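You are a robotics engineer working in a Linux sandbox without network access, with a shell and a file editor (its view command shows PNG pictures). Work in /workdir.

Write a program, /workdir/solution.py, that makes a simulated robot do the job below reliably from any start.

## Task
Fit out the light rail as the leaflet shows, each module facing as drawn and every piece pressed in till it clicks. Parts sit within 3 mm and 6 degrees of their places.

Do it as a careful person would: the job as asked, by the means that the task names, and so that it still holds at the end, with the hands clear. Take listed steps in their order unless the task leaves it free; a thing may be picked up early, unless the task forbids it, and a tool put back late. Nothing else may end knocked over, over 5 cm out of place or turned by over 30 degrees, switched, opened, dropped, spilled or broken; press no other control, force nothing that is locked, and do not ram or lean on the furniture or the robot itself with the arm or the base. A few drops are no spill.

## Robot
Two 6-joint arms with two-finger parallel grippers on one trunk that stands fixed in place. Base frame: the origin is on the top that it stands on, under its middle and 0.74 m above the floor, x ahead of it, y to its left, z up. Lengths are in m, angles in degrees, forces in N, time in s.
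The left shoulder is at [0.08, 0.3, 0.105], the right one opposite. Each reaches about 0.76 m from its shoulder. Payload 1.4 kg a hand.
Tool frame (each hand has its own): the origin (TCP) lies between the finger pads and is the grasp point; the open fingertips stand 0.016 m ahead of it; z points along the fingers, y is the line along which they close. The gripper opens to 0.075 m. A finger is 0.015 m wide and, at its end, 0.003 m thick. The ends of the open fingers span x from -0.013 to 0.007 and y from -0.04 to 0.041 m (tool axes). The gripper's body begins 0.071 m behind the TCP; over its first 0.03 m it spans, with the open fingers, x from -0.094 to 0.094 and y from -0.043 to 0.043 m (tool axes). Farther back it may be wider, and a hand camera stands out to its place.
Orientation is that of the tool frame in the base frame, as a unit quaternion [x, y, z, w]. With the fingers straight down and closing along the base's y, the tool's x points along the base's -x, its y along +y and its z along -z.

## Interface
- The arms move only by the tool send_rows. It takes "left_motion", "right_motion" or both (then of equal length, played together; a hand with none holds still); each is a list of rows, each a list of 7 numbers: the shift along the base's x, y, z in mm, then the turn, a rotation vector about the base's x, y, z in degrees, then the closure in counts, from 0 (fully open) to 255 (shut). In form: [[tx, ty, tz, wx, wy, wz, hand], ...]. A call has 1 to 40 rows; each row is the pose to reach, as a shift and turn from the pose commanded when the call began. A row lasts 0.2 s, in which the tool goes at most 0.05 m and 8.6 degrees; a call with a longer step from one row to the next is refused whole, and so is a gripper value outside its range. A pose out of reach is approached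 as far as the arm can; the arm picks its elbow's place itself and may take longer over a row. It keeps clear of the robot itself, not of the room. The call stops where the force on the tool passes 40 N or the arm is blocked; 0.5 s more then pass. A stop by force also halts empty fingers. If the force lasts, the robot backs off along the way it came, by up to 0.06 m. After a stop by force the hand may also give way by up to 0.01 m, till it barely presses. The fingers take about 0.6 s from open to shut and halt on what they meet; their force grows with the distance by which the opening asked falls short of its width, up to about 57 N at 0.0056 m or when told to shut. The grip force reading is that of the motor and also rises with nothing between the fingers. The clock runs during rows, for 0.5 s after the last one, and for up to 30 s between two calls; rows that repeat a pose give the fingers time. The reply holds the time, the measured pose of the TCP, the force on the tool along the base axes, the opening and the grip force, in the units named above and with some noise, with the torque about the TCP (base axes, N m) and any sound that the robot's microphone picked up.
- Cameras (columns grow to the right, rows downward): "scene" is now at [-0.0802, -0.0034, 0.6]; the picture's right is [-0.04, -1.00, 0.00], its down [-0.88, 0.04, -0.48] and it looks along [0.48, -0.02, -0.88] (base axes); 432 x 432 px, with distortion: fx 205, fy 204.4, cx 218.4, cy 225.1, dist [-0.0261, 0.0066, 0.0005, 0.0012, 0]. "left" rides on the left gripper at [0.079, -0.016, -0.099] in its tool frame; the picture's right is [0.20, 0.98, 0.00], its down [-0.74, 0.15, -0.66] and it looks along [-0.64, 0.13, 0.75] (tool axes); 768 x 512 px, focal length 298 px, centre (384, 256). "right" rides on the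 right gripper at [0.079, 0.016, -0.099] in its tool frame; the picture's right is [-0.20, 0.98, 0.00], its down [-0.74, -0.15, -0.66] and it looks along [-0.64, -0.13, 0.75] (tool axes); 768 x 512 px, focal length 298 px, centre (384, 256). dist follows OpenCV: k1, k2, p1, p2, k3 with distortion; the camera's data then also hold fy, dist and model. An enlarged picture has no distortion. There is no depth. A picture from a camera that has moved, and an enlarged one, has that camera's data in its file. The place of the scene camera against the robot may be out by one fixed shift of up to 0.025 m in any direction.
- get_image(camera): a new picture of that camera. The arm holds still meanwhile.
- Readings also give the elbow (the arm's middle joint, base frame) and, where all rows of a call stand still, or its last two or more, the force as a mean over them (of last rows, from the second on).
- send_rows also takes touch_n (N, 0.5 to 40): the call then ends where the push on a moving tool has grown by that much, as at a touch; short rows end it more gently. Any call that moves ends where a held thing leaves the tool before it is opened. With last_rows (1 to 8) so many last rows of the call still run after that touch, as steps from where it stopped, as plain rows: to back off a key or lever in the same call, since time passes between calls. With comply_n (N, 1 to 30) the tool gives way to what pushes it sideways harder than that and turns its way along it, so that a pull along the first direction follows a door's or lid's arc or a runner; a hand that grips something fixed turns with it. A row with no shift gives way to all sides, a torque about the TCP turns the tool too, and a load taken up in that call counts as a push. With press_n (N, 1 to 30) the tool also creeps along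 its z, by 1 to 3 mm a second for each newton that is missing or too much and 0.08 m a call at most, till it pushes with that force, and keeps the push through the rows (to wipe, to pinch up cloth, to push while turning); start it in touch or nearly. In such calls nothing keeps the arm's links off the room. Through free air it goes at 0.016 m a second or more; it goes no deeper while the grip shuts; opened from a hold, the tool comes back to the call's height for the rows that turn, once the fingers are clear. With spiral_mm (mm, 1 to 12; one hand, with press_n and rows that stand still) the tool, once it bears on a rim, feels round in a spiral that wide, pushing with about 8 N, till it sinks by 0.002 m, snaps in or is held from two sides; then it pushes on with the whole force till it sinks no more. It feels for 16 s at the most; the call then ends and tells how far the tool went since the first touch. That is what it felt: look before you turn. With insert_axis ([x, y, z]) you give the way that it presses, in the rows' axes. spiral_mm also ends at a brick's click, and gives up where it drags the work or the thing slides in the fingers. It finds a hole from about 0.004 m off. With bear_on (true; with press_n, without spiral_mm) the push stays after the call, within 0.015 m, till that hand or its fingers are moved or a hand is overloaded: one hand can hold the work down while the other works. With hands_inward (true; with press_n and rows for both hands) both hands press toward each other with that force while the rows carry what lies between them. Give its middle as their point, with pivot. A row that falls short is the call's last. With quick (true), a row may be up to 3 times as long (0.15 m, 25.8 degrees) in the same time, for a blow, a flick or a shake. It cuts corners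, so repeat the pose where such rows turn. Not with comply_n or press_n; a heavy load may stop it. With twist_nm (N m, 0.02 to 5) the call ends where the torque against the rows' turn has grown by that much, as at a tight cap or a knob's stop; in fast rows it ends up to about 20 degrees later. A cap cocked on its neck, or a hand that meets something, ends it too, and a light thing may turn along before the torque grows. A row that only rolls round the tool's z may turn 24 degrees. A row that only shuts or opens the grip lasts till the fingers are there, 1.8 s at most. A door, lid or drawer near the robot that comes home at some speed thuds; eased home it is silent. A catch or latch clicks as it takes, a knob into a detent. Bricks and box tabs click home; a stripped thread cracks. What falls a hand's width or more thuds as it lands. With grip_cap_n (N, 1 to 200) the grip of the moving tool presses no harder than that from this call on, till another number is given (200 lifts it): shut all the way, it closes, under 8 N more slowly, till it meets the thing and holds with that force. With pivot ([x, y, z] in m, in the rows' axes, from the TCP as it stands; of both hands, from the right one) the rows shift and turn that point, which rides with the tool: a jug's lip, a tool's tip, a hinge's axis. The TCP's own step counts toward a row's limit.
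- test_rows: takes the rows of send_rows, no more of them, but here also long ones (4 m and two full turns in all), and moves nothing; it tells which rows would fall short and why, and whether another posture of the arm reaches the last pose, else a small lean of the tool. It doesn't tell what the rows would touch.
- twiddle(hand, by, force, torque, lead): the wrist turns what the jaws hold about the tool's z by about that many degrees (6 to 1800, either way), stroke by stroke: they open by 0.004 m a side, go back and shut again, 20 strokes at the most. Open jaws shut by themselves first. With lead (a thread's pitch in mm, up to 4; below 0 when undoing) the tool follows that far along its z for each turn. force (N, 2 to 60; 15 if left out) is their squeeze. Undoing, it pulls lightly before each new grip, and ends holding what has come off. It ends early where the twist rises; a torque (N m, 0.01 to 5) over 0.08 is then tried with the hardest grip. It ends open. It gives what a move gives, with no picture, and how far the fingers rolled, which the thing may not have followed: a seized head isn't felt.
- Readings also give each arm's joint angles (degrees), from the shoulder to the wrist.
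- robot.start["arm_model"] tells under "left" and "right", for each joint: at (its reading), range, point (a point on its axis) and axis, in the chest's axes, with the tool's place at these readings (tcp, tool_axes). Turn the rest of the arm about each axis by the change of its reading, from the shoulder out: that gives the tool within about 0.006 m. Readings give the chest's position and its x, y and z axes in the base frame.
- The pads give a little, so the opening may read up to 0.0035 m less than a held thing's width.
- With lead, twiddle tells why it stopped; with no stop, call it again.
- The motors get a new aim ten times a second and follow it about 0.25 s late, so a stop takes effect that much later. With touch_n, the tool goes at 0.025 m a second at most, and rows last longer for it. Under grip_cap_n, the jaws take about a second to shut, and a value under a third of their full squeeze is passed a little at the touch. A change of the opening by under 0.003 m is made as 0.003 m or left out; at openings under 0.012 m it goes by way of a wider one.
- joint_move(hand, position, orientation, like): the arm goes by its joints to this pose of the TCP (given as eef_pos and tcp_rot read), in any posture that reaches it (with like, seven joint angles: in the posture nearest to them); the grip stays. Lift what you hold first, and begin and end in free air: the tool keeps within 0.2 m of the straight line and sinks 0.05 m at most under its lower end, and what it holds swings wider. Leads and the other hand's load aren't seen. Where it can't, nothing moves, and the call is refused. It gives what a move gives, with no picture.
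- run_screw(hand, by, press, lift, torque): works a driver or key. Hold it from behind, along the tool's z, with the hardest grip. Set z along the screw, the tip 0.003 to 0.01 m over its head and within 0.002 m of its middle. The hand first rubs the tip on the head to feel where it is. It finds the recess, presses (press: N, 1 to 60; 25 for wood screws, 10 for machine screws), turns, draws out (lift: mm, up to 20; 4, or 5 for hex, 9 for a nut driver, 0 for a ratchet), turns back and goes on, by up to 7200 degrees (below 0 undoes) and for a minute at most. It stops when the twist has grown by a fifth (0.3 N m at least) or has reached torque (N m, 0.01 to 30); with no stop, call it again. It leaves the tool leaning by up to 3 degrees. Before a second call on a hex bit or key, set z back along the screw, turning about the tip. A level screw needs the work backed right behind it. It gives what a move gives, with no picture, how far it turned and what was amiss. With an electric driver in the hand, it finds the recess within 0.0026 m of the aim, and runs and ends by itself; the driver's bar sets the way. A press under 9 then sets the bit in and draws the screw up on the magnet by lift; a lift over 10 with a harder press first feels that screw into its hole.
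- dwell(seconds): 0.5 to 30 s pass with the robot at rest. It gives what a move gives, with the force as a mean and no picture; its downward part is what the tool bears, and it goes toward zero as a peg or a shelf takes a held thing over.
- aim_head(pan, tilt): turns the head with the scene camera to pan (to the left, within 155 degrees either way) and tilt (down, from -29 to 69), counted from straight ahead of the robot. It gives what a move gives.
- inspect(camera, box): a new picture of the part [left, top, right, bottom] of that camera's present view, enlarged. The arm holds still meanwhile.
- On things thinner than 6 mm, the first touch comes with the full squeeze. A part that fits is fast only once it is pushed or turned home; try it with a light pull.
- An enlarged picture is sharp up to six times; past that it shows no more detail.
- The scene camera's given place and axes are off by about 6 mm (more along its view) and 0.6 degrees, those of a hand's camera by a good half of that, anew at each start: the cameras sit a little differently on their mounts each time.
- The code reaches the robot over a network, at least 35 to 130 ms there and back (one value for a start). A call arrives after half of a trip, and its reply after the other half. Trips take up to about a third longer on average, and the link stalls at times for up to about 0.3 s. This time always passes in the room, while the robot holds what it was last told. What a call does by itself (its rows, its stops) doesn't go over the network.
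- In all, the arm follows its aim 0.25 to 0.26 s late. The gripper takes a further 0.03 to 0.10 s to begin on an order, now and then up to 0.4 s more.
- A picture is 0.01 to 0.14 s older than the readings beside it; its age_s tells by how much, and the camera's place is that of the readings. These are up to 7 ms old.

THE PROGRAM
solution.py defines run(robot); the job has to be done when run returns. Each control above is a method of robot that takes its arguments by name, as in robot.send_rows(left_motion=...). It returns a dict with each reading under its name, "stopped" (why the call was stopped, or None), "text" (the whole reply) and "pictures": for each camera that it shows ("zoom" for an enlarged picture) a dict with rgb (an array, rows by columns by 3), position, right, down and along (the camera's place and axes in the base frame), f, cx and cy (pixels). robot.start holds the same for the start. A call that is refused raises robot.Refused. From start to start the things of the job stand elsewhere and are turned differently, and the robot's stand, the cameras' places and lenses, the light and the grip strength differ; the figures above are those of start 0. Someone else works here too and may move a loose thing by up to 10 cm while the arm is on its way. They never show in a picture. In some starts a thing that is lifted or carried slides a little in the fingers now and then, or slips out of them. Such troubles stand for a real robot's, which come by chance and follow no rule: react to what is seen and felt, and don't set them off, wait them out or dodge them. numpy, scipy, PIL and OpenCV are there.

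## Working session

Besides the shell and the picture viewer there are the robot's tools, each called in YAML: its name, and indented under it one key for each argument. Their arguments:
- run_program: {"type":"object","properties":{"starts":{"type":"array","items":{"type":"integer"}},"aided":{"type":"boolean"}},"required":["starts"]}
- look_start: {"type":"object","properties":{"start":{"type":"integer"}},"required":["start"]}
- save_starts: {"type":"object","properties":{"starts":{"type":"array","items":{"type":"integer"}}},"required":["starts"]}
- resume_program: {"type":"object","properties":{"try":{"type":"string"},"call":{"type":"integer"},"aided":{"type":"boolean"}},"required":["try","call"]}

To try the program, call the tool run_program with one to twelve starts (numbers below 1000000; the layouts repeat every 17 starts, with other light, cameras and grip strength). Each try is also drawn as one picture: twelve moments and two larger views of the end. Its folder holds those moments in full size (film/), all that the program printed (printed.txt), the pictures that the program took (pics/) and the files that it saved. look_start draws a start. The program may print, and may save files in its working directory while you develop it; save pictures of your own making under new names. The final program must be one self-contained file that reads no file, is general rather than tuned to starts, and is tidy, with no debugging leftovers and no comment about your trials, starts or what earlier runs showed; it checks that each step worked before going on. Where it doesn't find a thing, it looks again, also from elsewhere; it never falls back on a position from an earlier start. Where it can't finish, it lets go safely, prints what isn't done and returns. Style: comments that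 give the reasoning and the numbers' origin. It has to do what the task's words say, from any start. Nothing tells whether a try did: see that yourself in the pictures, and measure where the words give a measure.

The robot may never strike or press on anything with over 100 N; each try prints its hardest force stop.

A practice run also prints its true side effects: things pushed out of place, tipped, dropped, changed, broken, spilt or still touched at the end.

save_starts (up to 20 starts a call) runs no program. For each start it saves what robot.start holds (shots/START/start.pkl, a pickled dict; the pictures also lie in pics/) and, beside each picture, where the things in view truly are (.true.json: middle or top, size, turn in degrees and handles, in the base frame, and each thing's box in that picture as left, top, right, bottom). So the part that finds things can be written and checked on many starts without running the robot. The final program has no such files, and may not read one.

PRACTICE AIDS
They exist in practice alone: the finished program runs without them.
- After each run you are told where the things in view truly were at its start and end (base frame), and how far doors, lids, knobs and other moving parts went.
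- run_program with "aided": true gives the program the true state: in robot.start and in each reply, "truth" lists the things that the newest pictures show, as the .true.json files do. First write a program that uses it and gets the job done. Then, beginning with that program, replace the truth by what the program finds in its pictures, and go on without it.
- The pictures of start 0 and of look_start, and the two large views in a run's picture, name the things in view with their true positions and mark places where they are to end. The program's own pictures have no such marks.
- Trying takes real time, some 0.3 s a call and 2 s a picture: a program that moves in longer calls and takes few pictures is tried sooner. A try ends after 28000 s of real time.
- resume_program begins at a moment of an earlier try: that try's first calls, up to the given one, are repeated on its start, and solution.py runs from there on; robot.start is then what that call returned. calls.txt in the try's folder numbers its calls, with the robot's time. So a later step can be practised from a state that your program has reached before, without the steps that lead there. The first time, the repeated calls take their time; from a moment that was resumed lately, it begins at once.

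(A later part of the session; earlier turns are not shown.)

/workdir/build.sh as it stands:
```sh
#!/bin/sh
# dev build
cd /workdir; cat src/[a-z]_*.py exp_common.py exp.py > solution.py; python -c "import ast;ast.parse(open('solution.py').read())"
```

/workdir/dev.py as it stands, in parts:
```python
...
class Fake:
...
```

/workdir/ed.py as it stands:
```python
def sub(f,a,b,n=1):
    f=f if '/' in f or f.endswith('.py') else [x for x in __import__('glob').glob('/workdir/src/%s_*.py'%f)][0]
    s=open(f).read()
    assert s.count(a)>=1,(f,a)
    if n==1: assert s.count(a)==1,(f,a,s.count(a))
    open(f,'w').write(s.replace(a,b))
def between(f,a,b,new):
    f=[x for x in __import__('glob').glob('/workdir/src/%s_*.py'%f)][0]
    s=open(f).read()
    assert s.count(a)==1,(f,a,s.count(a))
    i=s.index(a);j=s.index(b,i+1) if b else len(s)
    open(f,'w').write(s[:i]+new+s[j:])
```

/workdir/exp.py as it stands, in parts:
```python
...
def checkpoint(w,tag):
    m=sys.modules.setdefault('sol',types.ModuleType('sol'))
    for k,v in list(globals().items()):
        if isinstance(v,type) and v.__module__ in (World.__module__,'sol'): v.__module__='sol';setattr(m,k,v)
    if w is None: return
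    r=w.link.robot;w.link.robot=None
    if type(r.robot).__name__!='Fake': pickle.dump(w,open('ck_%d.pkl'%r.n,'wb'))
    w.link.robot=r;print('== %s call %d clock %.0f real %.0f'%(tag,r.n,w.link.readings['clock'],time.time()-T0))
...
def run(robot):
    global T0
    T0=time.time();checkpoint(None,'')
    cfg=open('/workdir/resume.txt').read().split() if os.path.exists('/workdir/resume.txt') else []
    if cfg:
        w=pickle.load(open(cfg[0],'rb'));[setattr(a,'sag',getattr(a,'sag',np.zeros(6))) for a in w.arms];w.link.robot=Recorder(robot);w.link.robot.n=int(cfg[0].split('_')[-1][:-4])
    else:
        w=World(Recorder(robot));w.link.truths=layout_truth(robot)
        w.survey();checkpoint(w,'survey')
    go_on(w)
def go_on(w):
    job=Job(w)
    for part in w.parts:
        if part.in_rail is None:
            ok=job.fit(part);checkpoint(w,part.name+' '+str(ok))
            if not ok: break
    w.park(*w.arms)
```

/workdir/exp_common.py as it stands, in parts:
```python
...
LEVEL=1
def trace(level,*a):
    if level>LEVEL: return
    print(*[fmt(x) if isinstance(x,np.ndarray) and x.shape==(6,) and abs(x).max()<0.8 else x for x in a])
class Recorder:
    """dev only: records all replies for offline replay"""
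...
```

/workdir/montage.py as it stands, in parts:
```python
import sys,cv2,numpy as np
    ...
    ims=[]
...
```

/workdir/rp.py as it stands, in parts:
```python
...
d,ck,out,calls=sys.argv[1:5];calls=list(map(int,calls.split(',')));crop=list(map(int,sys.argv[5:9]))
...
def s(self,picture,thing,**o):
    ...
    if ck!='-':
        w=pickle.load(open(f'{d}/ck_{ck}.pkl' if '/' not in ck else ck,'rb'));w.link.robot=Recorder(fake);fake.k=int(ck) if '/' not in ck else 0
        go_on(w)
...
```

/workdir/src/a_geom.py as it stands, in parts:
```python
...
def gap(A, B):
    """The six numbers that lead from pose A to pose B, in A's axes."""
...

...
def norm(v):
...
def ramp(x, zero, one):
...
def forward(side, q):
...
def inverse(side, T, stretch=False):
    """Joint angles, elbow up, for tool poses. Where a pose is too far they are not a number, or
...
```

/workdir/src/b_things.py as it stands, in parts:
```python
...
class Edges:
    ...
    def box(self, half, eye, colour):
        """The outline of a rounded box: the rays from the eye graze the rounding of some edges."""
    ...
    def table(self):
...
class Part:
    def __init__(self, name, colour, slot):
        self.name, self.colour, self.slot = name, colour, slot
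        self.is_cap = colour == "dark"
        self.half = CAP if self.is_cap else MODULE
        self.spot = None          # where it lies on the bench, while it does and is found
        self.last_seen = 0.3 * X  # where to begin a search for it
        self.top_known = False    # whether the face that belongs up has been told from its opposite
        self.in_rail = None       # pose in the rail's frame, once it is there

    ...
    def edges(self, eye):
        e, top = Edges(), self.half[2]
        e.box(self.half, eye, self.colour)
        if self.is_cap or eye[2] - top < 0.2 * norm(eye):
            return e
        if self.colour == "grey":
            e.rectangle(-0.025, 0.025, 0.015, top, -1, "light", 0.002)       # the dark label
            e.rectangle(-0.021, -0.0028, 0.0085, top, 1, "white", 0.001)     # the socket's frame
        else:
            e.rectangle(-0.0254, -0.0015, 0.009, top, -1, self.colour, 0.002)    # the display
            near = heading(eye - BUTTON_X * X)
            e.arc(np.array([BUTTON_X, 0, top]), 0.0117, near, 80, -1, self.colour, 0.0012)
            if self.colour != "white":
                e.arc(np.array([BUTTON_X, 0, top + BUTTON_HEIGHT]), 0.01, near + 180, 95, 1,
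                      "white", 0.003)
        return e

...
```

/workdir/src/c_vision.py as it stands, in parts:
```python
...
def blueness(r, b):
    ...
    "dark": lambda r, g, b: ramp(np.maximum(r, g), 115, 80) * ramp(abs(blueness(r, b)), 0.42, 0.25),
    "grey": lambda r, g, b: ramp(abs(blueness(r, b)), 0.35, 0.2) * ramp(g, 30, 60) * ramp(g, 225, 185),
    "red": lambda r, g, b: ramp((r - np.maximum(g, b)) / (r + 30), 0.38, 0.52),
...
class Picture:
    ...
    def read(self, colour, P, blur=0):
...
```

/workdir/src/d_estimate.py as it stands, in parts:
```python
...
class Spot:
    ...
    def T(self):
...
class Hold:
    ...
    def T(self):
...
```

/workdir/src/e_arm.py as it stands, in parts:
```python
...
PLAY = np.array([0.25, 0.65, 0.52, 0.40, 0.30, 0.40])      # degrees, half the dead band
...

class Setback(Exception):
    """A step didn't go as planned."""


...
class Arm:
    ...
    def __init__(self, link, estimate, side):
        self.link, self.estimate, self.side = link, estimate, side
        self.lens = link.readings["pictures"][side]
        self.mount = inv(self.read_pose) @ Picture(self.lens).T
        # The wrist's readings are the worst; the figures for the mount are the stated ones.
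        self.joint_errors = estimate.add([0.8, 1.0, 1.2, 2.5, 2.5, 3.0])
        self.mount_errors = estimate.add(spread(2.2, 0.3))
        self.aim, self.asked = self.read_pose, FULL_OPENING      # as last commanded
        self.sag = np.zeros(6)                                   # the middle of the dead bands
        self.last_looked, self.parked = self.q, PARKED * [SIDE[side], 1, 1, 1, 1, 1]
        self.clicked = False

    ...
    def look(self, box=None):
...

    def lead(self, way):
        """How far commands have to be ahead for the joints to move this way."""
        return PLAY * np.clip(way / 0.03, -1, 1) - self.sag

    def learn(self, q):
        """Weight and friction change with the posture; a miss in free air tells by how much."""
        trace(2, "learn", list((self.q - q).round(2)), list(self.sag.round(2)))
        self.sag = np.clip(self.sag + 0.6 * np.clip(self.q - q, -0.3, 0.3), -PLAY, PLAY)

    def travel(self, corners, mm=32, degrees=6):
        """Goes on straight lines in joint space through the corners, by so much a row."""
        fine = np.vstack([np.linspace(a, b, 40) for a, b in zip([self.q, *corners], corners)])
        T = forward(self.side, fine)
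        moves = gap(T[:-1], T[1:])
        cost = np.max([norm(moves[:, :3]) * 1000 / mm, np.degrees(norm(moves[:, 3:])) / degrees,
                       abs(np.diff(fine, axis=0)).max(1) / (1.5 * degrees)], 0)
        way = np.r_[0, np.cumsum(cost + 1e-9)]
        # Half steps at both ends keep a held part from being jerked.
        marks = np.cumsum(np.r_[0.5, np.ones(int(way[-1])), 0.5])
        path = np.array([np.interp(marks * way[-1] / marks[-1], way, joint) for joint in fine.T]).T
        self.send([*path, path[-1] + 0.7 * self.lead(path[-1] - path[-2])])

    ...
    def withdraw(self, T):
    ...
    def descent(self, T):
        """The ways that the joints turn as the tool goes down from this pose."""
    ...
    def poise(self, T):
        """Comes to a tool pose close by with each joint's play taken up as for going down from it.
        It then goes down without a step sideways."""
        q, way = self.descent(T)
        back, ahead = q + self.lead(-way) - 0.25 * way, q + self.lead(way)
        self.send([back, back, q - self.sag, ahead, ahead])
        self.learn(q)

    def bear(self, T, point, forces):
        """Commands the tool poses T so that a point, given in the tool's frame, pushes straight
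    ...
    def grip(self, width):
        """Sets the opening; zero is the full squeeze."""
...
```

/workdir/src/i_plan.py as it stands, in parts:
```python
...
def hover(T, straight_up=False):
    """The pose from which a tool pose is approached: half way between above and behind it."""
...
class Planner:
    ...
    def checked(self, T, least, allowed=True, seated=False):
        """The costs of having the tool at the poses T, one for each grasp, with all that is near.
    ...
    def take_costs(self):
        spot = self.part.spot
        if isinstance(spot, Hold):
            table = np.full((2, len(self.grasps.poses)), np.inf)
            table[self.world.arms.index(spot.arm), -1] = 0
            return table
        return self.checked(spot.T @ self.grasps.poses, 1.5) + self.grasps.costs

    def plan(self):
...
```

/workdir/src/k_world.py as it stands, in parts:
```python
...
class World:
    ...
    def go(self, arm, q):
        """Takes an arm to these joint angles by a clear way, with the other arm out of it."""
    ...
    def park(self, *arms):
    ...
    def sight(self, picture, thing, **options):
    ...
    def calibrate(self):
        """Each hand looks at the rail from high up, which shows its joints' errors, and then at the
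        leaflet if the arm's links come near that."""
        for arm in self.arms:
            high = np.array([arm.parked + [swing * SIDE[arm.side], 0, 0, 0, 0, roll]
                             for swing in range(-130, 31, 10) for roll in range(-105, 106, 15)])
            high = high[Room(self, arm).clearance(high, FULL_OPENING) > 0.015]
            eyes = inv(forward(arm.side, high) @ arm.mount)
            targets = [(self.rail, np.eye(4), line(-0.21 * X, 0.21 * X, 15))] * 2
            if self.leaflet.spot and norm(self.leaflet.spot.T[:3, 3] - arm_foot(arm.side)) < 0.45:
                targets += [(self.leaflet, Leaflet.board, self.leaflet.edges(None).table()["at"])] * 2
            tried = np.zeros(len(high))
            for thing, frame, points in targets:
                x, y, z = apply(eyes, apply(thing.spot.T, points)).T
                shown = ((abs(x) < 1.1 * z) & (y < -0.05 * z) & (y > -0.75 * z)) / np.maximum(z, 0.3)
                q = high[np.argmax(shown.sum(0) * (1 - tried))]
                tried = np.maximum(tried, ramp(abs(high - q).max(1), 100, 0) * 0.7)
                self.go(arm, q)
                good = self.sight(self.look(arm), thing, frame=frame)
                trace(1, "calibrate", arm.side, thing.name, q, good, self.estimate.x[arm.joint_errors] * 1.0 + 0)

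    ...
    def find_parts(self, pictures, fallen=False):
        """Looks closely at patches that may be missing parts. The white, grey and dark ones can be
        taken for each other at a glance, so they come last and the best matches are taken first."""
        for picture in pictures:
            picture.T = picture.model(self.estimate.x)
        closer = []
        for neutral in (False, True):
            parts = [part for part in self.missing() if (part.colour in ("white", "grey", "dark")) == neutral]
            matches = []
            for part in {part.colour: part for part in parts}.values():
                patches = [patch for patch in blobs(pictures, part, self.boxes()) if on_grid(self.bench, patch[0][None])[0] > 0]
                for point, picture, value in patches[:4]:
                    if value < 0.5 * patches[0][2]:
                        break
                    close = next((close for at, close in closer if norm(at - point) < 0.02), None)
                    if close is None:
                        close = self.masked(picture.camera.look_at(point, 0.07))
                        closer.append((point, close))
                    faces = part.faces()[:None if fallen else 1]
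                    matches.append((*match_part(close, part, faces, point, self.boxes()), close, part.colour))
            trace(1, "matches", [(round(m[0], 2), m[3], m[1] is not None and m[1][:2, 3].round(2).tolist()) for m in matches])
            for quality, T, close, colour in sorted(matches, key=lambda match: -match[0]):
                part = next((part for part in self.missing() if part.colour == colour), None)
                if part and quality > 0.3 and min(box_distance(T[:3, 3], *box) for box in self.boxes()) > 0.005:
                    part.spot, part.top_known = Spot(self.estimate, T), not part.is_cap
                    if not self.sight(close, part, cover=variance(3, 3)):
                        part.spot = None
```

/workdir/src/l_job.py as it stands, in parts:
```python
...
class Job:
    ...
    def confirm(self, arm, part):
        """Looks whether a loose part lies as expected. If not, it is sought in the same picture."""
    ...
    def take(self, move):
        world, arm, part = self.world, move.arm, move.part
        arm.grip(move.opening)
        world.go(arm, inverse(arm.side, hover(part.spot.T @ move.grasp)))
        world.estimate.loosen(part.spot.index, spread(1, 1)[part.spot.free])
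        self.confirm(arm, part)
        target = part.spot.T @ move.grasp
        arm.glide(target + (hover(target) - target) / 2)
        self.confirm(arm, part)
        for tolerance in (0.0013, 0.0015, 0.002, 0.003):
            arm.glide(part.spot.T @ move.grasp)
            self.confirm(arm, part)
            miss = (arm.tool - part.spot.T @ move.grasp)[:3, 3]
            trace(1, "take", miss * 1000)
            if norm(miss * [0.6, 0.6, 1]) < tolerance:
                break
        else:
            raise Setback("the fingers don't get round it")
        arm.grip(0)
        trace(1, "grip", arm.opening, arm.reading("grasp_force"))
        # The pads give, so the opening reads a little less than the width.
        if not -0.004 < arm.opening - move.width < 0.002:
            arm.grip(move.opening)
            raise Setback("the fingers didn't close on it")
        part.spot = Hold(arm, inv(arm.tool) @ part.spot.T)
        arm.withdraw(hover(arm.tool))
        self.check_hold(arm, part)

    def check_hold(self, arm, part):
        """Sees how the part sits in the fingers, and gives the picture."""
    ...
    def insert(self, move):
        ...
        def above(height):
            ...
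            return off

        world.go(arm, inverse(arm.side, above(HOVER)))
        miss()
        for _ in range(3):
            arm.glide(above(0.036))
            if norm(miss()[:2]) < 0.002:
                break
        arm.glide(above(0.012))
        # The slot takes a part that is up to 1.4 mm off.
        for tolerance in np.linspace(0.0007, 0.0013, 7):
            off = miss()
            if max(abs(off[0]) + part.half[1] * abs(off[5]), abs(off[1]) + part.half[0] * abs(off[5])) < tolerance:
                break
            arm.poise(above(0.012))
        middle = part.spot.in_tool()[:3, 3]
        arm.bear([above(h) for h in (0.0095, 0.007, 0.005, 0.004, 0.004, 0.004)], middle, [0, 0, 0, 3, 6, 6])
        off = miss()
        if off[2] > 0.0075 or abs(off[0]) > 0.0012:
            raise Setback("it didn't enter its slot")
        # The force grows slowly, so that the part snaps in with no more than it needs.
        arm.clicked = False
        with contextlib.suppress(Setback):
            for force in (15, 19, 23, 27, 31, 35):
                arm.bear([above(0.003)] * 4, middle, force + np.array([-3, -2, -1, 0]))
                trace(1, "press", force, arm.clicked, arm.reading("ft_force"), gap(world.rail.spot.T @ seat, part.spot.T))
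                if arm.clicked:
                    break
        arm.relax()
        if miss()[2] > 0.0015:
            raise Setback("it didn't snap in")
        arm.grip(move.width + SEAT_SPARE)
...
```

```bash
cd /workdir; export OMP_NUM_THREADS=1 OPENBLAS_NUM_THREADS=1; sed -n 400,416p runs/024_start12/calls.txt | tr '\n' ';'; sed -i "s/w=pickle.load(open(f'{d}\/ck_{ck}.pkl' if '\/' not in ck else ck,'rb'));w.link.robot=Recorder(fake);fake.k=int(ck) if '\/' not in ck else 0/w=pickle.load(open(f'{d}\/ck_{ck}.pkl' if '\/' not in ck else ck,'rb'));w.link.robot=Recorder(fake);fake.k=(int(ck)-int(os.environ.get('O',0))) if '\/' not in ck else 0/" rp.py; O=183 L=2 S=0.8 python rp.py runs/024_start12 399 c5d $(seq -s, 217 232) | grep -v "^learn" | cut -c1-230
```

```text
400 572.2 s send_rows;401 572.2 s get_image;402 572.4 s inspect;403 578.6 s send_rows;404 579.5 s send_rows;405 579.6 s get_image;406 579.7 s inspect;407 581.9 s send_rows;408 587.6 s send_rows;409 589.2 s send_rows;410 589.2 s get_image;411 590.9 s send_rows;412 590.9 s get_image;413 592.6 s send_rows;414 592.6 s get_image;415 592.8 s inspect;416 594.0 s send_rows;sight second end cap True 1.0 54 moved [1.46 -1.37 2.60 | 0.08 -0.31 0.78] left [0.01 0.01 0.05 | 0.07 -0.32 0.42] sig [3.22 2.86 2.92 | 1.16 0.51 0.74]
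sight second end cap True 1.0 54 moved [-1.52 0.49 -0.45 | -0.41 0.41 0.02] left [-0.11 -0.09 0.11 | -0.29 0.44 0.17] sig [3.28 2.69 3.48 | 0.92 0.61 0.80]
way 1 4 4.6
PLAN second end cap left False 4.6 tilt 45 -37
sight second end cap True 0.94 51 moved [0.91 -0.60 0.48 | -0.43 -0.35 0.29] left [0.00 -0.02 -0.01 | -0.19 -0.26 0.15] sig [3.35 3.34 3.39 | 1.64 0.59 0.84]
sight second end cap True 0.83 45 moved [-0.23 0.74 -2.96 | -0.33 -0.76 0.27] left [-0.36 0.03 -1.03 | -0.43 -0.65 0.23] sig [1.53 1.36 1.64 | 0.93 0.52 0.60]
sight second end cap False 0.91 49 moved [-2.36 -0.19 -1.81 | -2.78 6.70 1.02] left [-2.36 -0.19 -1.81 | -2.78 6.70 1.02] sig [1.62 1.43 1.67 | 0.79 0.52 0.61]
matches []
match second end cap [(0.04, -128), (0.04, 147), (0.03, 84), (0.06, -140), (0.02, -162), (0.05, 152), (0.04, -142)]
matches [(np.float64(0.06), 'dark', [0.46, 0.14])]
second end cap: the second end cap isn't where it was
diverged call 233 send_rows
```

View /workdir/v/c5d.png

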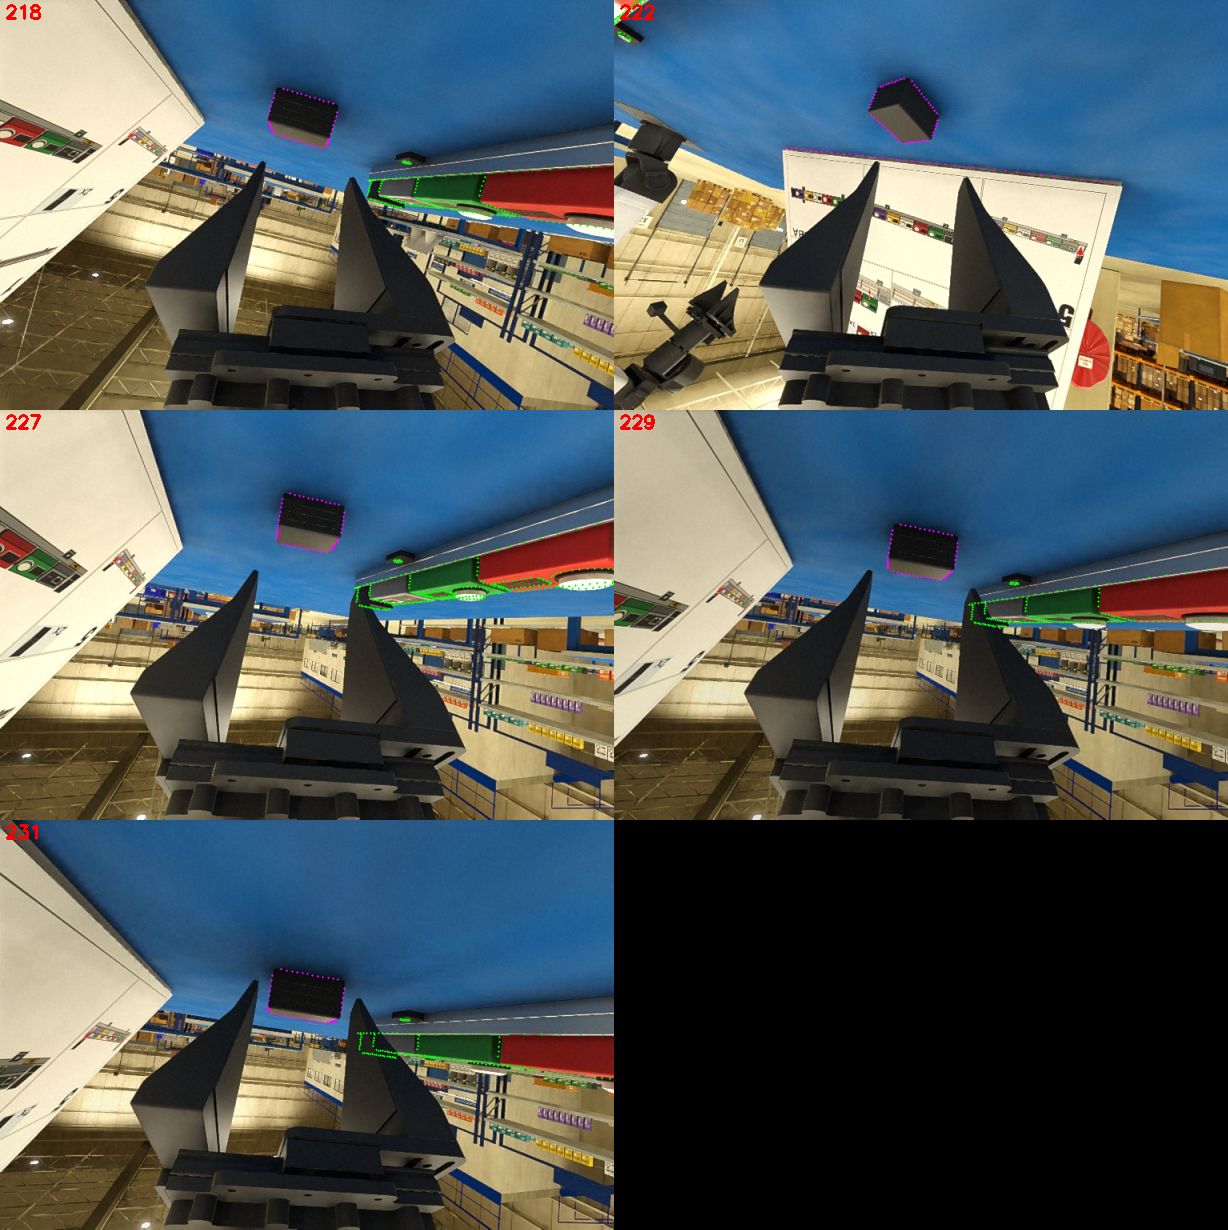

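```bash
cd /workdir; export OMP_NUM_THREADS=1 OPENBLAS_NUM_THREADS=1; cat > t.py <<'E'
exec(open('/workdir/dev.py').read())
exec(open('/workdir/exp.py').read())
T0=time.time();checkpoint(None,'');LEVEL=1
np.set_printoptions(precision=2,suppress=True,linewidth=200)
fake=Fake('runs/024_start12',135)
def wrap(name):
    old=getattr(Arm,name)
    def p(s,T,*a,**k):
        T1=T[-1] if name=='bear' else T
        q,way=s.descent(T1);sg=s.sag.copy();q0=s.q
        old(s,T,*a,**k);print('   ',name,'d',q-q0,'cmd-q',s.sent-s.q,'miss',s.q-q,'sag',sg,*([q.round(),way] if name=='bear' else []))
    setattr(Arm,name,p)
for n in ('poise','glide','bear'): wrap(n)
w=pickle.load(open('runs/023_start12/ck_183.pkl','rb'));w.link.robot=Recorder(fake);[setattr(a,'sag',np.zeros(6)) for a in w.arms]
try: go_on(w)
except Diverged as e: print(e)
E
python t.py > /tmp/o.txt; sed -n '9,34p' /tmp/o.txt; echo ...; tail -24 /tmp/o.txt
```

```text
HELD True 0.6 [292.35 168.06  20.  ] 5
miss [-2.13 1.45 51.71 | 1.03 -0.08 0.07]
    glide d [-0.58  1.2   2.46 -2.7   0.24  0.51] cmd-q [-0.52  0.82 -0.26  0.11  0.56  0.49] miss [ 0.29 -0.14  0.26 -0.19  0.01 -0.25] sag [-0.02 -0.04  0.52 -0.31 -0.27  0.15]
miss [-2.55 -0.75 35.85 | 0.13 -0.01 0.13]
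    glide d [-0.6   0.16 -0.19  0.11  0.02  0.47] cmd-q [-0.68  0.52 -1.03  0.63  0.51  0.66] miss [ 0.28  0.25 -0.01  0.17 -0.01 -0.27] sag [ 0.16 -0.12  0.52 -0.4  -0.27  0.01]
miss [-1.43 -0.88 34.81 | -0.34 -0.09 -0.01]
    glide d [-0.36  1.1   4.28 -5.76  0.03  0.37] cmd-q [-0.43  0.65 -0.02 -0.1   0.41  0.63] miss [-0.07 -0.03  0.02 -0.    0.15 -0.07] sag [ 0.25  0.03  0.51 -0.3  -0.27 -0.15]
miss [-0.23 0.05 12.41 | -0.02 0.13 -0.17]
    bear d [ 0.04  0.6   1.39 -2.   -0.13  0.13] cmd-q [-0.15  2.23  1.41 -0.07 -0.41  0.53] miss [ 0.19 -0.54 -0.37  0.11 -0.06  0.07] sag [ 0.21  0.01  0.52 -0.3  -0.18 -0.2 ] [-36.   1. 122.  57.  -5. -99.] [ 1.  1.  1. -1.  1.  1.]
miss [-0.48 2.40 8.18 | 0.80 0.12 0.01]
white module: it didn't enter its slot
    glide d [ 0.   -2.42 -9.28 11.7   0.    0.  ] cmd-q [-0.18 -0.24 -1.35  0.99  0.15  0.31] miss [-0.03 -0.42  0.31 -0.29  0.04 -0.11] sag [ 0.21  0.01  0.52 -0.3  -0.18 -0.2 ]
HELD True 0.6 [292.06 167.89  20.  ] 5
miss [-0.79 2.34 58.35 | 1.14 0.16 -0.12]
    glide d [-0.11  1.41  3.75 -4.04  0.01  0.23] cmd-q [-0.46  0.6  -0.3   0.1   0.29  0.36] miss [ 0.01  0.03  0.3  -0.2   0.03  0.24] sag [ 0.21  0.01  0.52 -0.3  -0.18 -0.2 ]
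miss [-0.31 -1.10 34.52 | -0.14 0.04 0.27]
    glide d [-0.06  1.38  3.93 -5.41 -0.06 -0.22] cmd-q [-0.49  0.74 -0.17 -0.14 -0.1   0.03] miss [ 0.03 -0.12  0.17  0.14 -0.03 -0.37] sag [ 0.21  0.03  0.52 -0.4  -0.17 -0.06]
miss [0.10 -1.01 11.79 | -0.15 -0.07 -0.27]
    poise d [-0.05  0.07 -0.11 -0.15  0.04  0.32] cmd-q [-0.14  0.65 -0.32  0.27  0.22  0.7 ] miss [ 0.16  0.04  0.32 -0.35  0.26 -0.06] sag [ 0.23 -0.04  0.52 -0.32 -0.19 -0.24]
miss [-0.61 -0.18 10.98 | 0.01 0.12 -0.05]
    bear d [-0.05  0.55  1.1  -1.64 -0.12  0.1 ] cmd-q [-0.17  2.1   1.61 -0.19 -0.43  0.78] miss [ 0.17 -0.38 -0.57  0.33 -0.21 -0.1 ] sag [ 0.25 -0.01  0.52 -0.4  -0.03 -0.27] [-36.   1. 122.  57.  -5. -99.] [ 1.  1.  1. -1.  1.  1.]
miss [-0.74 2.59 8.03 | 0.66 -0.03 0.02]
white module: it didn't enter its slot
    glide d [ 0.   -2.41 -9.28 11.7   0.   -0.  ] cmd-q [-0.43 -0.28 -1.24  0.74  0.08  0.45] miss [ 0.18 -0.35  0.2   0.06 -0.05 -0.18] sag [ 0.25 -0.01  0.52 -0.4  -0.03 -0.27]
HELD True 0.5 [292.02 167.9   20.  ] 5
miss [-1.32 1.56 58.56 | 0.85 -0.04 -0.11]
...
miss [0.56 -1.09 34.66 | -0.12 0.11 -0.06]
    glide d [ 0.23  1.34  4.01 -5.45 -0.1  -0.17] cmd-q [ 0.02  0.75 -0.23 -0.09 -0.64 -0.4 ] miss [0.02 0.05 0.23 0.09 0.14 0.09] sag [ 0.21 -0.15  0.52 -0.4   0.2  -0.1 ]
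miss [-0.70 -1.60 10.73 | -0.30 0.33 0.01]
    poise d [ 0.11 -0.07 -0.23 -0.04 -0.27 -0.11] cmd-q [ 0.03  1.1  -0.71  0.24  0.14  0.5 ] miss [-0.01 -0.33  0.71 -0.29 -0.13 -0.06] sag [ 0.23 -0.12  0.52 -0.35  0.28 -0.04]
miss [-0.02 -2.18 10.27 | -0.04 -0.05 -0.09]
    poise d [ 0.05  0.32 -0.73  0.37  0.06  0.04] cmd-q [-0.11  0.81 -0.35  0.18  0.24  0.59] miss [ 0.14  0.14  0.35 -0.18 -0.14 -0.11] sag [ 0.22 -0.3   0.52 -0.4   0.21 -0.08]
miss [-0.08 -1.42 9.80 | -0.34 -0.07 -0.01]
    poise d [-0.06 -0.16 -0.36  0.19  0.14  0.06] cmd-q [-0.02  0.77 -0.54  0.33  0.09  0.72] miss [ 0.02  0.1   0.54 -0.33  0.09 -0.17] sag [ 0.25 -0.21  0.52 -0.4   0.12 -0.14]
miss [-0.57 -1.43 9.26 | -0.24 0.13 -0.14]
    poise d [-0.   -0.12 -0.52  0.35 -0.07  0.15] cmd-q [-0.13  0.96 -0.35  0.15  0.1   0.48] miss [ 0.13 -0.16  0.35 -0.15  0.03  0.17] sag [ 0.25 -0.15  0.52 -0.4   0.17 -0.25]
miss [-1.15 -1.06 11.12 | -0.09 0.07 0.30]
    poise d [-0.16  0.13 -0.33  0.14 -0.06 -0.14] cmd-q [-0.12  1.06 -0.37  0.11  0.15  0.52] miss [ 0.12 -0.16  0.37 -0.11 -0.04  0.02] sag [ 0.25 -0.25  0.52 -0.4   0.19 -0.15]
miss [-0.63 -1.54 11.11 | -0.13 -0.02 0.12]
    poise d [-0.1   0.18 -0.39  0.09  0.05 -0.02] cmd-q [-0.19  0.95 -0.21 -0.15  0.5   0.58] miss [ 0.19  0.05  0.21  0.15 -0.36 -0.05] sag [ 0.25 -0.35  0.52 -0.4   0.17 -0.13]
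miss [-0.15 -1.81 10.82 | -0.41 -0.26 0.13]
    poise d [-0.2  -0.04 -0.24 -0.09  0.34  0.05] cmd-q [-0.05  1.12 -0.42  0.22  0.1   0.1 ] miss [ 0.05 -0.15  0.42 -0.31  0.21  0.46] sag [ 0.25 -0.32  0.52 -0.31 -0.01 -0.16]
    bear d [-0.05  0.71  0.93 -1.61 -0.21 -0.46] cmd-q [-0.25  2.04  1.16 -0.05  0.29  0.25] miss [ 0.25  0.07 -0.11  0.22 -0.01  0.13] sag [ 0.25 -0.41  0.52 -0.4   0.11  0.02] [-56.  -0. 123.  54. -15. -78.] [ 1.  1.  1. -1.  1.  1.]
miss [-1.02 0.04 4.59 | -0.13 0.04 0.35]
    bear d [-0.21  0.03  0.35 -0.48 -0.02 -0.14] cmd-q [-0.14  3.74  2.4   0.6   0.44  0.28] miss [ 0.14 -0.07  0.21 -0.16 -0.    0.12] sag [ 0.25 -0.41  0.52 -0.4   0.11  0.02] [-56.  -0. 123.  54. -15. -78.] [ 1.  1.  1. -1.  1.  1.]
press 15 False [-2.6, 0.8, 18.3] [-0.72 -0.37 2.42 | -0.01 -0.01 0.26]
['heard: snap']
    bear d [-0.14  0.07 -0.21  0.16  0.   -0.12] cmd-q [-0.11  3.71  2.84  1.22  0.54  0.46] miss [ 0.11  0.66  0.47 -0.66 -0.03 -0.06] sag [ 0.25 -0.41  0.52 -0.4   0.11  0.02] [-56.  -0. 123.  54. -15. -78.] [ 1.  1.  1. -1.  1.  1.]
press 19 True [-0.4, -1.9, 19.4] [-0.52 -0.64 -1.75 | -0.45 0.06 0.04]
call 135 get_image
```

```bash
cd /workdir; export OMP_NUM_THREADS=1 OPENBLAS_NUM_THREADS=1; python - <<'E'
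from ed import *
sub('e','''        self.sag = np.zeros(6)                                   # the middle of the dead bands
''','')
between('e','    def lead(self, way):','    def travel','''    def learn(self, q):
        """Commands are relative, so a miss in free air (from sag, or from a stop that has shifted
        the command) is made up for by taking the last command to lie that way, too."""
        trace(2, "learn", list((self.q - q).round(2)))
        sent = self.sent + 0.6 * np.clip(self.q - q, -0.4, 0.4)
        self.aim = forward(self.side, sent - self.estimate.x[self.joint_errors])

''')
sub('e','''class Setback''','''def lead(way):
    """How far commands have to be ahead for the joints to move this way."""
    return PLAY * np.clip(way / 0.03, -1, 1)


class Setback''')
sub('e','self.lead(','lead(',5)
sub('e','q - self.sag','q')
sub('c','''    "grey": lambda''','''    "drab": lambda r, g, b: ramp(np.maximum(r, g), 200, 160) * ramp(abs(blueness(r, b)), 0.42, 0.25),
    "grey": lambda''')
sub('b','''        e.box(self.half, eye, self.colour)
''','''        # A cap shines when seen at a slant. Only near the white rail need it be told by its darkness.
        loose = self.in_rail is None and not isinstance(self.spot, Hold)
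        e.box(self.half, eye, "drab" if self.is_cap and loose else self.colour)
''')
sub('b','''        self.in_rail = None ''','''        self.failures = []        # the moves that didn't work from where it lies
        self.in_rail = None ''')
sub('i','''        return self.checked(spot.T @ self.grasps.poses, 1.5) + self.grasps.costs
''','''        table = self.checked(spot.T @ self.grasps.poses, 1.5) + self.grasps.costs
        for arm, tool in self.part.failures:
            off = gap(tool, spot.T @ self.grasps.poses)
            table[self.world.arms.index(arm)] += 2 * (norm(off[:, :3]) < 0.02) * ramp(norm(off[:, 3:]), 0.5, 0)
        return table
''')
sub('b',"# the moves that didn't work from where it lies","# arm and tool pose of each grasp that has failed")
sub('l','''        arm.grip(move.opening)
        world.go(arm, inverse(arm.side, hover(part.spot.T @ move.grasp)))
''','''        part.failures.append((arm, part.spot.T @ move.grasp))       # till it has worked
        arm.grip(move.opening)
        world.go(arm, inverse(arm.side, hover(part.spot.T @ move.grasp)))
''')
sub('l','''            self.confirm(arm, part)
            miss =''','''            world.sight(world.look(arm), part)
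            miss =''')
sub('l','''        arm.withdraw(hover(arm.tool))
        self.check_hold(arm, part)
''','''        arm.withdraw(hover(arm.tool))
        self.check_hold(arm, part)
        part.failures.pop()
''')
sub('l',"above(0.012)","above(0.0115)",2)
sub('l','''        arm.bear([above(h) for h in (0.0095, 0.007, 0.005, 0.004, 0.004, 0.004)], middle, [0, 0, 0, 3, 6, 6])''','''        heights = [0.0108, 0.01, 0.009, 0.008, 0.007, 0.006, 0.005, 0.004, 0.004, 0.004]
        arm.bear([above(h) for h in heights], middle, [0] * 7 + [2, 5, 5])''')
sub('l',"for force in (15, 19, 23, 27, 31, 35):","for force in (12, 16, 20, 24, 28, 32, 36):")
sub('exp.py',"[setattr(a,'sag',getattr(a,'sag',np.zeros(6))) for a in w.arms];","")
sub('k','''            trace(1, "matches"''','''            trace(2, "matches"''')
sub('k','''trace(1, "calibrate", arm.side, thing.name, q, good, self.estimate.x[arm.joint_errors] * 1.0 + 0)''','''trace(2 if good else 1, "calibrate", arm.side, thing.name, q, good, list(self.estimate.x[arm.joint_errors].round(1)))''')
E
python - <<'E'
from ed import *
sub('exp.py','''    w.park(*w.arms)
''','''    w.park(*w.arms)
    summary(w)
def summary(w):
    sys.stdout.flush()
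    print(' '*1500)
    print('DONE' if all(p.in_rail is not None for p in w.parts) else 'NOT DONE',SETBACKS[:8],len(SETBACKS))
SETBACKS=[]
_i=Setback.__init__
def _init(s,m): _i(s,m);SETBACKS.append(m[:45])
Setback.__init__=_init
''')
E
rm resume.txt; ./build.sh
```

```text
(no output)
```

run_program:
  starts: [34,36,37,39]
  aided: true

```text
start 34: the program ran to its end; ended at 165 s after 115 calls; force stops 0; side effects: put grey is still touched; picture: runs/025_start34/film.png
truly, at the start (base frame, m): feed module middle [0.735, 0.383, 0.013], turned 100.0 degrees; green light module middle [0.541, 0.495, 0.016], turned -39.0 degrees; red light module middle [0.315, -0.045, 0.016], turned 165.0 degrees; white light module middle [0.284, 0.225, 0.016], turned 48.0 degrees; yellow light module middle [0.115, 0.045, 0.016], turned 155.0 degrees; purple light module middle [0.163, -0.184, 0.016], turned -179.0 degrees; end cap middle [0.24, 0.146, 0.011], turned 100.0 degrees; end cap middle [0.163, 0.184, 0.011], turned 19.0 degrees; light rail leaflet middle [0.266, 0.544, 0.133], turned 36.0 degrees
truly, at the end (base frame, m): feed module middle [0.23, 0.507, 0.301], turned -131.0 degrees; green light module middle [0.541, 0.495, 0.016], turned -39.0 degrees; red light module middle [0.315, -0.045, 0.016], turned 165.0 degrees; white light module middle [0.284, 0.225, 0.016], turned 48.0 degrees; yellow light module middle [0.115, 0.045, 0.016], turned 155.0 degrees; purple light module middle [0.163, -0.184, 0.016], turned -179.0 degrees; end cap middle [0.24, 0.146, 0.011], turned 100.0 degrees; end cap middle [0.163, 0.184, 0.011], turned 19.0 degrees; light rail leaflet middle [0.266, 0.544, 0.133], turned 36.0 degrees

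feed module: the rail isn't seen
HELD True 1.0 [292.64 134.99  20.  ] 1
feed module: the rail isn't seen
HELD True 1.0 [292.64 134.98  20.  ] 1
feed module: the rail isn't seen
HELD True 1.0 [292.65 134.98  20.  ] 1
feed module: the rail isn't seen
HELD True 1.0 [292.65 134.97  20.  ] 1
feed module: the rail isn't seen
HELD True 1.0 [292.65 134.96  20.  ] 1
feed module: the rail isn't seen
HELD True 1.0 [292.65 134.96  20.  ] 1
feed module: the rail isn't seen
HELD True 1.0 [292.66 134.96  20.  ] 1
feed module: the rail isn't seen
HELD True 1.0 [292.66 134.95  20.  ] 1
feed module: the rail isn't seen
HELD True 1.0 [292.66 134.95  20.  ] 1
feed module: the rail isn't seen
HELD True 1.0 [292.66 134.95  20.  ] 1
feed module: the rail isn't seen
== feed module False call 113 clock 153 real 94
                                                                                                                                                                                                                                                                                                                                                                                                                                                                                                                                                                                                                                                                                                                                                                                                                                                                                                                                                                                                                                                                                                                                                                                                                                                                                                                                                                                                                                                                                                                                                            
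NOT DONE ["the rail isn't seen", "the rail isn't seen", "the rail isn't seen", "the rail isn't seen", "the rail isn't seen", "the rail isn't seen", "the rail isn't seen", "the rail isn't seen"] 13

start 36: the program ran to its end; ended at 279 s after 181 calls; force stops 0; side effects: put red is still touched; picture: runs/025_start36/film.png
truly, at the start (base frame, m): feed module middle [0.229, -0.478, 0.013], turned -153.0 degrees; green light module middle [0.32, -0.471, 0.016], turned 71.0 degrees; red light module middle [0.362, 0.109, 0.016], turned 67.0 degrees; white light module middle [0.374, -0.58, 0.016], turned 20.0 degrees; yellow light module middle [0.14, 0.194, 0.016], turned 161.0 degrees; purple light module middle [0.322, 0.264, 0.016], turned -103.0 degrees; end cap middle [0.336, -0.162, 0.011], turned 106.0 degrees; end cap middle [0.137, -0.412, 0.011], turned 58.0 degrees; light rail leaflet middle [0.546, -0.245, 0.133], turned -88.0 degrees
truly, at the end (base frame, m): feed module middle [0.235, 0.005, 0.021], turned -90.0 degrees; green light module middle [0.235, -0.057, 0.025], turned -89.0 degrees; red light module middle [0.233, 0.5, 0.313], turned 49.0 degrees; white light module middle [0.374, -0.58, 0.016], turned 20.0 degrees; yellow light module middle [0.14, 0.194, 0.016], turned 161.0 degrees; purple light module middle [0.322, 0.264, 0.016], turned -103.0 degrees; end cap middle [0.336, -0.162, 0.011], turned 106.0 degrees
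e fingers
HELD True 1.5 [ 237.29 -117.59   20.  ] 15
red module: it isn't seen in the fingers
HELD True 1.5 [ 237.29 -117.59   20.  ] 15
red module: it isn't seen in the fingers
HELD True 1.5 [ 237.29 -117.59   20.  ] 15
red module: it isn't seen in the fingers
HELD True 1.5 [ 237.29 -117.59   20.  ] 15
red module: it isn't seen in the fingers
HELD True 1.5 [ 237.29 -117.59   20.  ] 15
red module: it isn't seen in the fingers
HELD True 1.5 [ 237.29 -117.59   20.  ] 15
red module: it isn't seen in the fingers
HELD True 1.5 [ 237.29 -117.59   20.  ] 15
red module: it isn't seen in the fingers
HELD True 1.5 [ 237.29 -117.59   20.  ] 15
red module: it isn't seen in the fingers
== red module False call 179 clock 267 real 164
                                                                                                                                                                                                                                                                                                                                                                                                                                                                                                                                                                                                                                                                                                                                                                                                                                                                                                                                                                                                                                                                                                                                                                                                                                                                                                                                                                                                                                                                                                                                                            
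NOT DONE ["it isn't seen in the fingers", "it isn't seen in the fingers", "it isn't seen in the fingers", "it isn't seen in the fingers", "it isn't seen in the fingers", "it isn't seen in the fingers", "it isn't seen in the fingers", "it isn't seen in the fingers"] 14

start 37: the program ran to its end; ended at 979 s after 653 calls; force stops 0; side effects: put end1 is still touched; picture: runs/025_start37/film.png
truly, at the start (base frame, m): feed module middle [0.221, -0.075, 0.013], turned 144.0 degrees; green light module middle [0.114, -0.143, 0.016], turned 109.0 degrees; red light module middle [0.523, 0.716, 0.016], turned 74.0 degrees; white light module middle [0.372, 0.04, 0.016], turned -74.0 degrees; yellow light module middle [0.532, 0.546, 0.016], turned -177.0 degrees; purple light module middle [0.329, 0.332, 0.016], turned -91.0 degrees; end cap middle [0.422, 0.15, 0.011], turned 101.0 degrees; end cap middle [0.178, 0.014, 0.011], turned -70.0 degrees; light rail leaflet middle [0.633, -0.029, 0.133], turned -130.0 degrees
truly, at the end (base frame, m): feed module middle [0.488, 0.368, 0.021], turned -135.0 degrees; green light module middle [0.444, 0.324, 0.024], turned -135.0 degrees; red light module middle [0.4, 0.28, 0.024], turned -134.0 degrees; white light module middle [0.357, 0.236, 0.024], turned -135.0 degrees; yellow light module middle [0.313, 0.193, 0.024], turned -135.0 degrees; purple light module middle [0.269, 0.149, 0.024], turned -135.0 degrees; end cap middle [0.422, 0.15, 0.011], turned 101.0 degrees; end cap middle [0.215, 0.51, 0.297], turned -129.0 degrees
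2.5 ] 19
first end cap: the rail isn't seen
HELD True 0.3 [534.12 398.96  22.5 ] 18
first end cap: the rail isn't seen
HELD True 0.3 [534.12 398.96  22.5 ] 18
miss [-2.27 -1.98 53.94 | -0.26 -0.38 -0.46]
miss [-0.62 -0.04 37.30 | 0.09 -0.01 -0.07]
miss [0.75 -0.31 14.07 | -0.15 -0.42 -0.00]
miss [1.26 -0.08 12.25 | -0.04 -0.46 -0.27]
miss [-0.16 0.20 10.35 | -0.04 -0.25 0.01]
miss [0.46 0.03 5.94 | -0.03 -0.22 0.15]
['heard: snap']
press 12 True [0.0, -1.7, 12.4] [-0.29 0.69 -1.45 | 0.22 0.42 0.28]
first end cap: it isn't seen in the fingers
['heard: pop']
HELD True 0.3 [534.07 399.01  22.5 ] 17
first end cap: it isn't seen in the fingers
== first end cap False call 652 clock 975 real 555
                                                                                                                                                                                                                                                                                                                                                                                                                                                                                                                                                                                                                                                                                                                                                                                                                                                                                                                                                                                                                                                                                                                                                                                                                                                                                                                                                                                                                                                                                                                                                            
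NOT DONE ["the fingers don't get round it", "it isn't seen in the fingers", "the fingers don't get round it", "the red module isn't where it was", 'the left arm stopped: stopped in row 7 (left ', "the fingers don't get round it", "the fingers don't get round it", "the fingers don't get round it"] 21

start 39: the program ran to its end; ended at 130 s after 90 calls; force stops 0; side effects: put grey is still touched; picture: runs/025_start39/film.png
truly, at the start (base frame, m): feed module middle [0.247, -0.16, 0.013], turned -131.0 degrees; green light module middle [-0.044, 0.149, 0.016], turned 101.0 degrees; red light module middle [0.245, 0.269, 0.016], turned -80.0 degrees; white light module middle [0.331, 0.13, 0.016], turned 131.0 degrees; yellow light module middle [0.625, 0.195, 0.016], turned 10.0 degrees; purple light module middle [0.453, 0.044, 0.016], turned 79.0 degrees; end cap middle [0.494, 0.481, 0.011], turned 106.0 degrees; end cap middle [0.307, 0.024, 0.011], turned 138.0 degrees; light rail leaflet middle [0.536, -0.091, 0.133], turned -135.0 degrees
truly, at the end (base frame, m): feed module middle [0.251, 0.504, 0.302], turned -130.0 degrees; green light module middle [-0.044, 0.149, 0.016], turned 101.0 degrees; red light module middle [0.245, 0.269, 0.016], turned -80.0 degrees; white light module middle [0.331, 0.13, 0.016], turned 131.0 degrees; yellow light module middle [0.625, 0.195, 0.016], turned 10.0 degrees; purple light module middle [0.453, 0.044, 0.016], turned 79.0 degrees; end cap middle [0.494, 0.481, 0.011], turned 106.0 degrees; end cap middle [0.307, 0.024, 0.011], turned 138.0 degrees
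ule: the rail isn't seen
HELD True 1.3 [406.56 300.49  20.  ] -5
feed module: the rail isn't seen
HELD True 1.3 [406.55 300.49  20.  ] -5
feed module: the rail isn't seen
HELD True 1.3 [406.55 300.48  20.  ] -5
feed module: the rail isn't seen
HELD True 1.3 [406.55 300.48  20.  ] -5
feed module: the rail isn't seen
HELD True 1.3 [406.55 300.47  20.  ] -5
feed module: the rail isn't seen
HELD True 1.3 [406.55 300.47  20.  ] -5
feed module: the rail isn't seen
HELD True 1.3 [406.55 300.47  20.  ] -5
feed module: the rail isn't seen
HELD True 1.3 [406.55 300.47  20.  ] -5
feed module: the rail isn't seen
HELD True 1.3 [406.55 300.47  20.  ] -5
feed module: the rail isn't seen
HELD True 1.3 [406.55 300.46  20.  ] -5
feed module: the rail isn't seen
== feed module False call 89 clock 122 real 82
                                                                                                                                                                                                                                                                                                                                                                                                                                                                                                                                                                                                                                                                                                                                                                                                                                                                                                                                                                                                                                                                                                                                                                                                                                                                                                                                                                                                                                                                                                                                                            
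NOT DONE ["the rail isn't seen", "the rail isn't seen", "the rail isn't seen", "the rail isn't seen", "the rail isn't seen", "the rail isn't seen", "the rail isn't seen", "the rail isn't seen"] 14
```

```bash
cd /workdir; export OMP_NUM_THREADS=1 OPENBLAS_NUM_THREADS=1; for s in 34 39 36; do echo "--- $s"; grep -v "^ *$" runs/025_start$s/printed.txt | awk '!/HELD|isn.t seen/ || n++<6' | cut -c1-150 | head -50; done; cat > /tmp/p.py <<'E'
from ed import *
sub('exp.py','''    sys.stdout.flush()
    print(' '*1500)
    print('DONE' if all(p.in_rail is not None for p in w.parts) else 'NOT DONE',SETBACKS[:8],len(SETBACKS))''','''    import collections
    sys.stdout=OUT
    print('DONE' if all(p.in_rail is not None for p in w.parts) else 'NOT DONE',dict(collections.Counter(SETBACKS)),'real',round(time.time()-T0))''')
sub('exp.py','''    global T0
''','''    global T0,OUT
    OUT=sys.stdout
    if type(robot).__name__!='Fake': sys.stdout=open('log.txt','w',buffering=1)
''')
sub('exp.py','''def _init(s,m): _i(s,m);SETBACKS.append(m[:45])''','''def _init(s,m): _i(s,m);SETBACKS.append(m[:45]);print('  @call',CALLS[0])''')
sub('exp_common.py','s.n+=1;','s.n+=1;CALLS[0]=s.n;')
sub('exp_common.py','LEVEL=1','LEVEL=1;CALLS=[0]')
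sub('rp.py','T0=time.time();','OUT=sys.stdout;T0=time.time();')
sub('rp.py','w.link.robot=Recorder(fake);','w.link.robot=Recorder(fake);w.link.robot.n=int(ck.split("_")[-1].split(".")[0]);')
E
PYTHONPATH=. python /tmp/p.py
```

```text
--- 34
calibrate left leaflet [50. -8. 68. 85.  0. 30.] False [np.float64(-0.2), np.float64(-0.7), np.float64(-0.6), np.float64(0.2), np.float64(0.6), np.flo
calibrate right rail [  60.   -8.   68.   85.    0. -105.] False [np.float64(-0.2), np.float64(2.1), np.float64(1.8), np.float64(3.5), np.float64(-1.4
arrow {}
arrow {180: np.float32(0.004073208)}
== survey call 67 clock 109 real 57
PLAN feed module left False 6.1 tilt 50 42
take [-2.01 -1.13  0.23]
take [ 2.77 -0.41  2.54]
take [ 1.99 -0.33  1.29]
grip 0.0571 57.2
hold 0.15 [0.09 1.00 -0.15 | -0.24 -0.12 -0.05]
HELD False 3.7 [370. 430.  13.] 50
put [2.46 1.16 0.20 | 0.00 0.00 0.00]
PLAN feed module left True 0.8 tilt 0 0
take [ 1.28 -1.31  0.52]
grip 0.0389 56.9
HELD True 1.0 [292.63 135.03  20.  ] 1
feed module: the rail isn't seen
HELD True 1.0 [292.63 135.01  20.  ] 1
feed module: the rail isn't seen
HELD True 1.0 [292.64 135.    20.  ] 1
== feed module False call 113 clock 153 real 94
--- 39
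arrow {0: np.float32(0.00018254214)}
arrow {0: np.float32(0.00018254214), 180: np.float32(0.71341103)}
== survey call 64 clock 103 real 60
PLAN feed module left True 1.6 tilt -5 -5
take [ 0.74 -0.23 -0.07]
grip 0.0389 59.8
hold 0.15 [1.17 -0.18 0.01 | 0.12 -0.28 0.31]
HELD True 1.3 [406.58 300.57  20.  ] -5
feed module: the rail isn't seen
HELD True 1.3 [406.57 300.53  20.  ] -5
feed module: the rail isn't seen
HELD True 1.3 [406.56 300.51  20.  ] -5
feed module: the rail isn't seen
== feed module False call 89 clock 122 real 82
--- 36
arrow {0: np.float32(5.3725005e-05)}
arrow {0: np.float32(5.3725005e-05), 180: np.float32(0.7432832)}
== survey call 78 clock 142 real 78
PLAN feed module right True 0.9 tilt 5 5
take [-0.94  1.33 -0.22]
grip 0.039 55.4
HELD True 1.0 [236.     7.16  20.  ] 5
miss [6.08 4.46 47.29 | -0.12 -0.39 -0.14]
miss [1.11 1.14 34.79 | 0.06 -0.09 -0.05]
miss [0.36 -1.39 11.85 | 0.21 0.07 -0.00]
miss [-1.46 -0.54 12.25 | 0.19 0.04 0.40]
miss [-0.35 0.28 11.97 | 0.34 0.02 0.00]
miss [-0.40 -0.08 5.83 | 0.19 -0.03 0.23]
['heard: snap']
press 12 True [-0.8, -3.1, 12.5] [0.82 0.31 0.71 | 0.11 -0.11 0.23]
miss [0.14 -0.10 1.36 | 0.35 -0.01 0.47]
== feed module True call 106 clock 181 real 100
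PLAN green module right True 0.8 tilt 0 0
take [0.07 1.01 0.35]
grip 0.039 55.8
hold 0.15 [-0.43 0.04 -0.36 | 0.30 0.29 0.21]
HELD True 0.7 [237.53 -55.81  20.  ] -1
miss [1.24 3.74 46.56 | 0.30 -0.52 -0.96]
miss [1.47 0.31 36.05 | 0.02 -0.40 -0.16]
miss [-0.01 -0.54 10.63 | 0.12 -0.14 -0.04]
miss [-0.86 0.02 5.76 | 0.22 0.25 0.36]
press 12 False [0.7, 0.8, 12.8] [-0.95 -0.30 3.06 | 0.22 0.25 0.52]
['heard: snap']
press 16 True [0.5, -0.2, 15.8] [-0.80 -0.54 -0.86 | 0.14 0.18 0.52]
miss [-0.02 -0.05 0.22 | 0.37 -0.08 0.38]
== green module True call 132 clock 220 real 121
PLAN red module left True 1.2 tilt 15 15
take [-1.4  -0.52  0.44]
grip 0.039 56.0
hold 0.15 [0.45 -0.19 0.95 | 0.02 0.34 -0.05]
HELD True 1.3 [ 237.31 -117.95   20.  ] 15
miss [-5.52 9.69 45.84 | -0.21 0.58 1.73]
miss [-2.29 0.58 32.08 | -0.34 0.68 -0.07]
miss [1.09 1.76 34.93 | -0.06 -0.07 0.11]
miss [-3.47 -0.80 33.65 | -0.43 0.60 0.02]
miss [-0.19 -0.10 13.09 | -0.24 -0.23 -0.07]
miss [0.67 0.14 6.34 | -0.02 -0.47 0.16]
press 12 False [0.6, -0.6, 13.5] [0.02 0.44 3.04 | -0.03 -0.30 0.24]
['heard: snap']
press 16 True [1.0, -0.1, 13.7] [-1.49 1.00 -1.59 | -0.22 0.03 0.45]
red module: it isn't seen in the fingers
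['heard: pop']
HELD True 1.4 [ 237.3  -117.61   20.  ] 15
red module: it isn't seen in the fingers
miss [1.05 1.24 47.06 | -0.32 -0.28 0.35]
```

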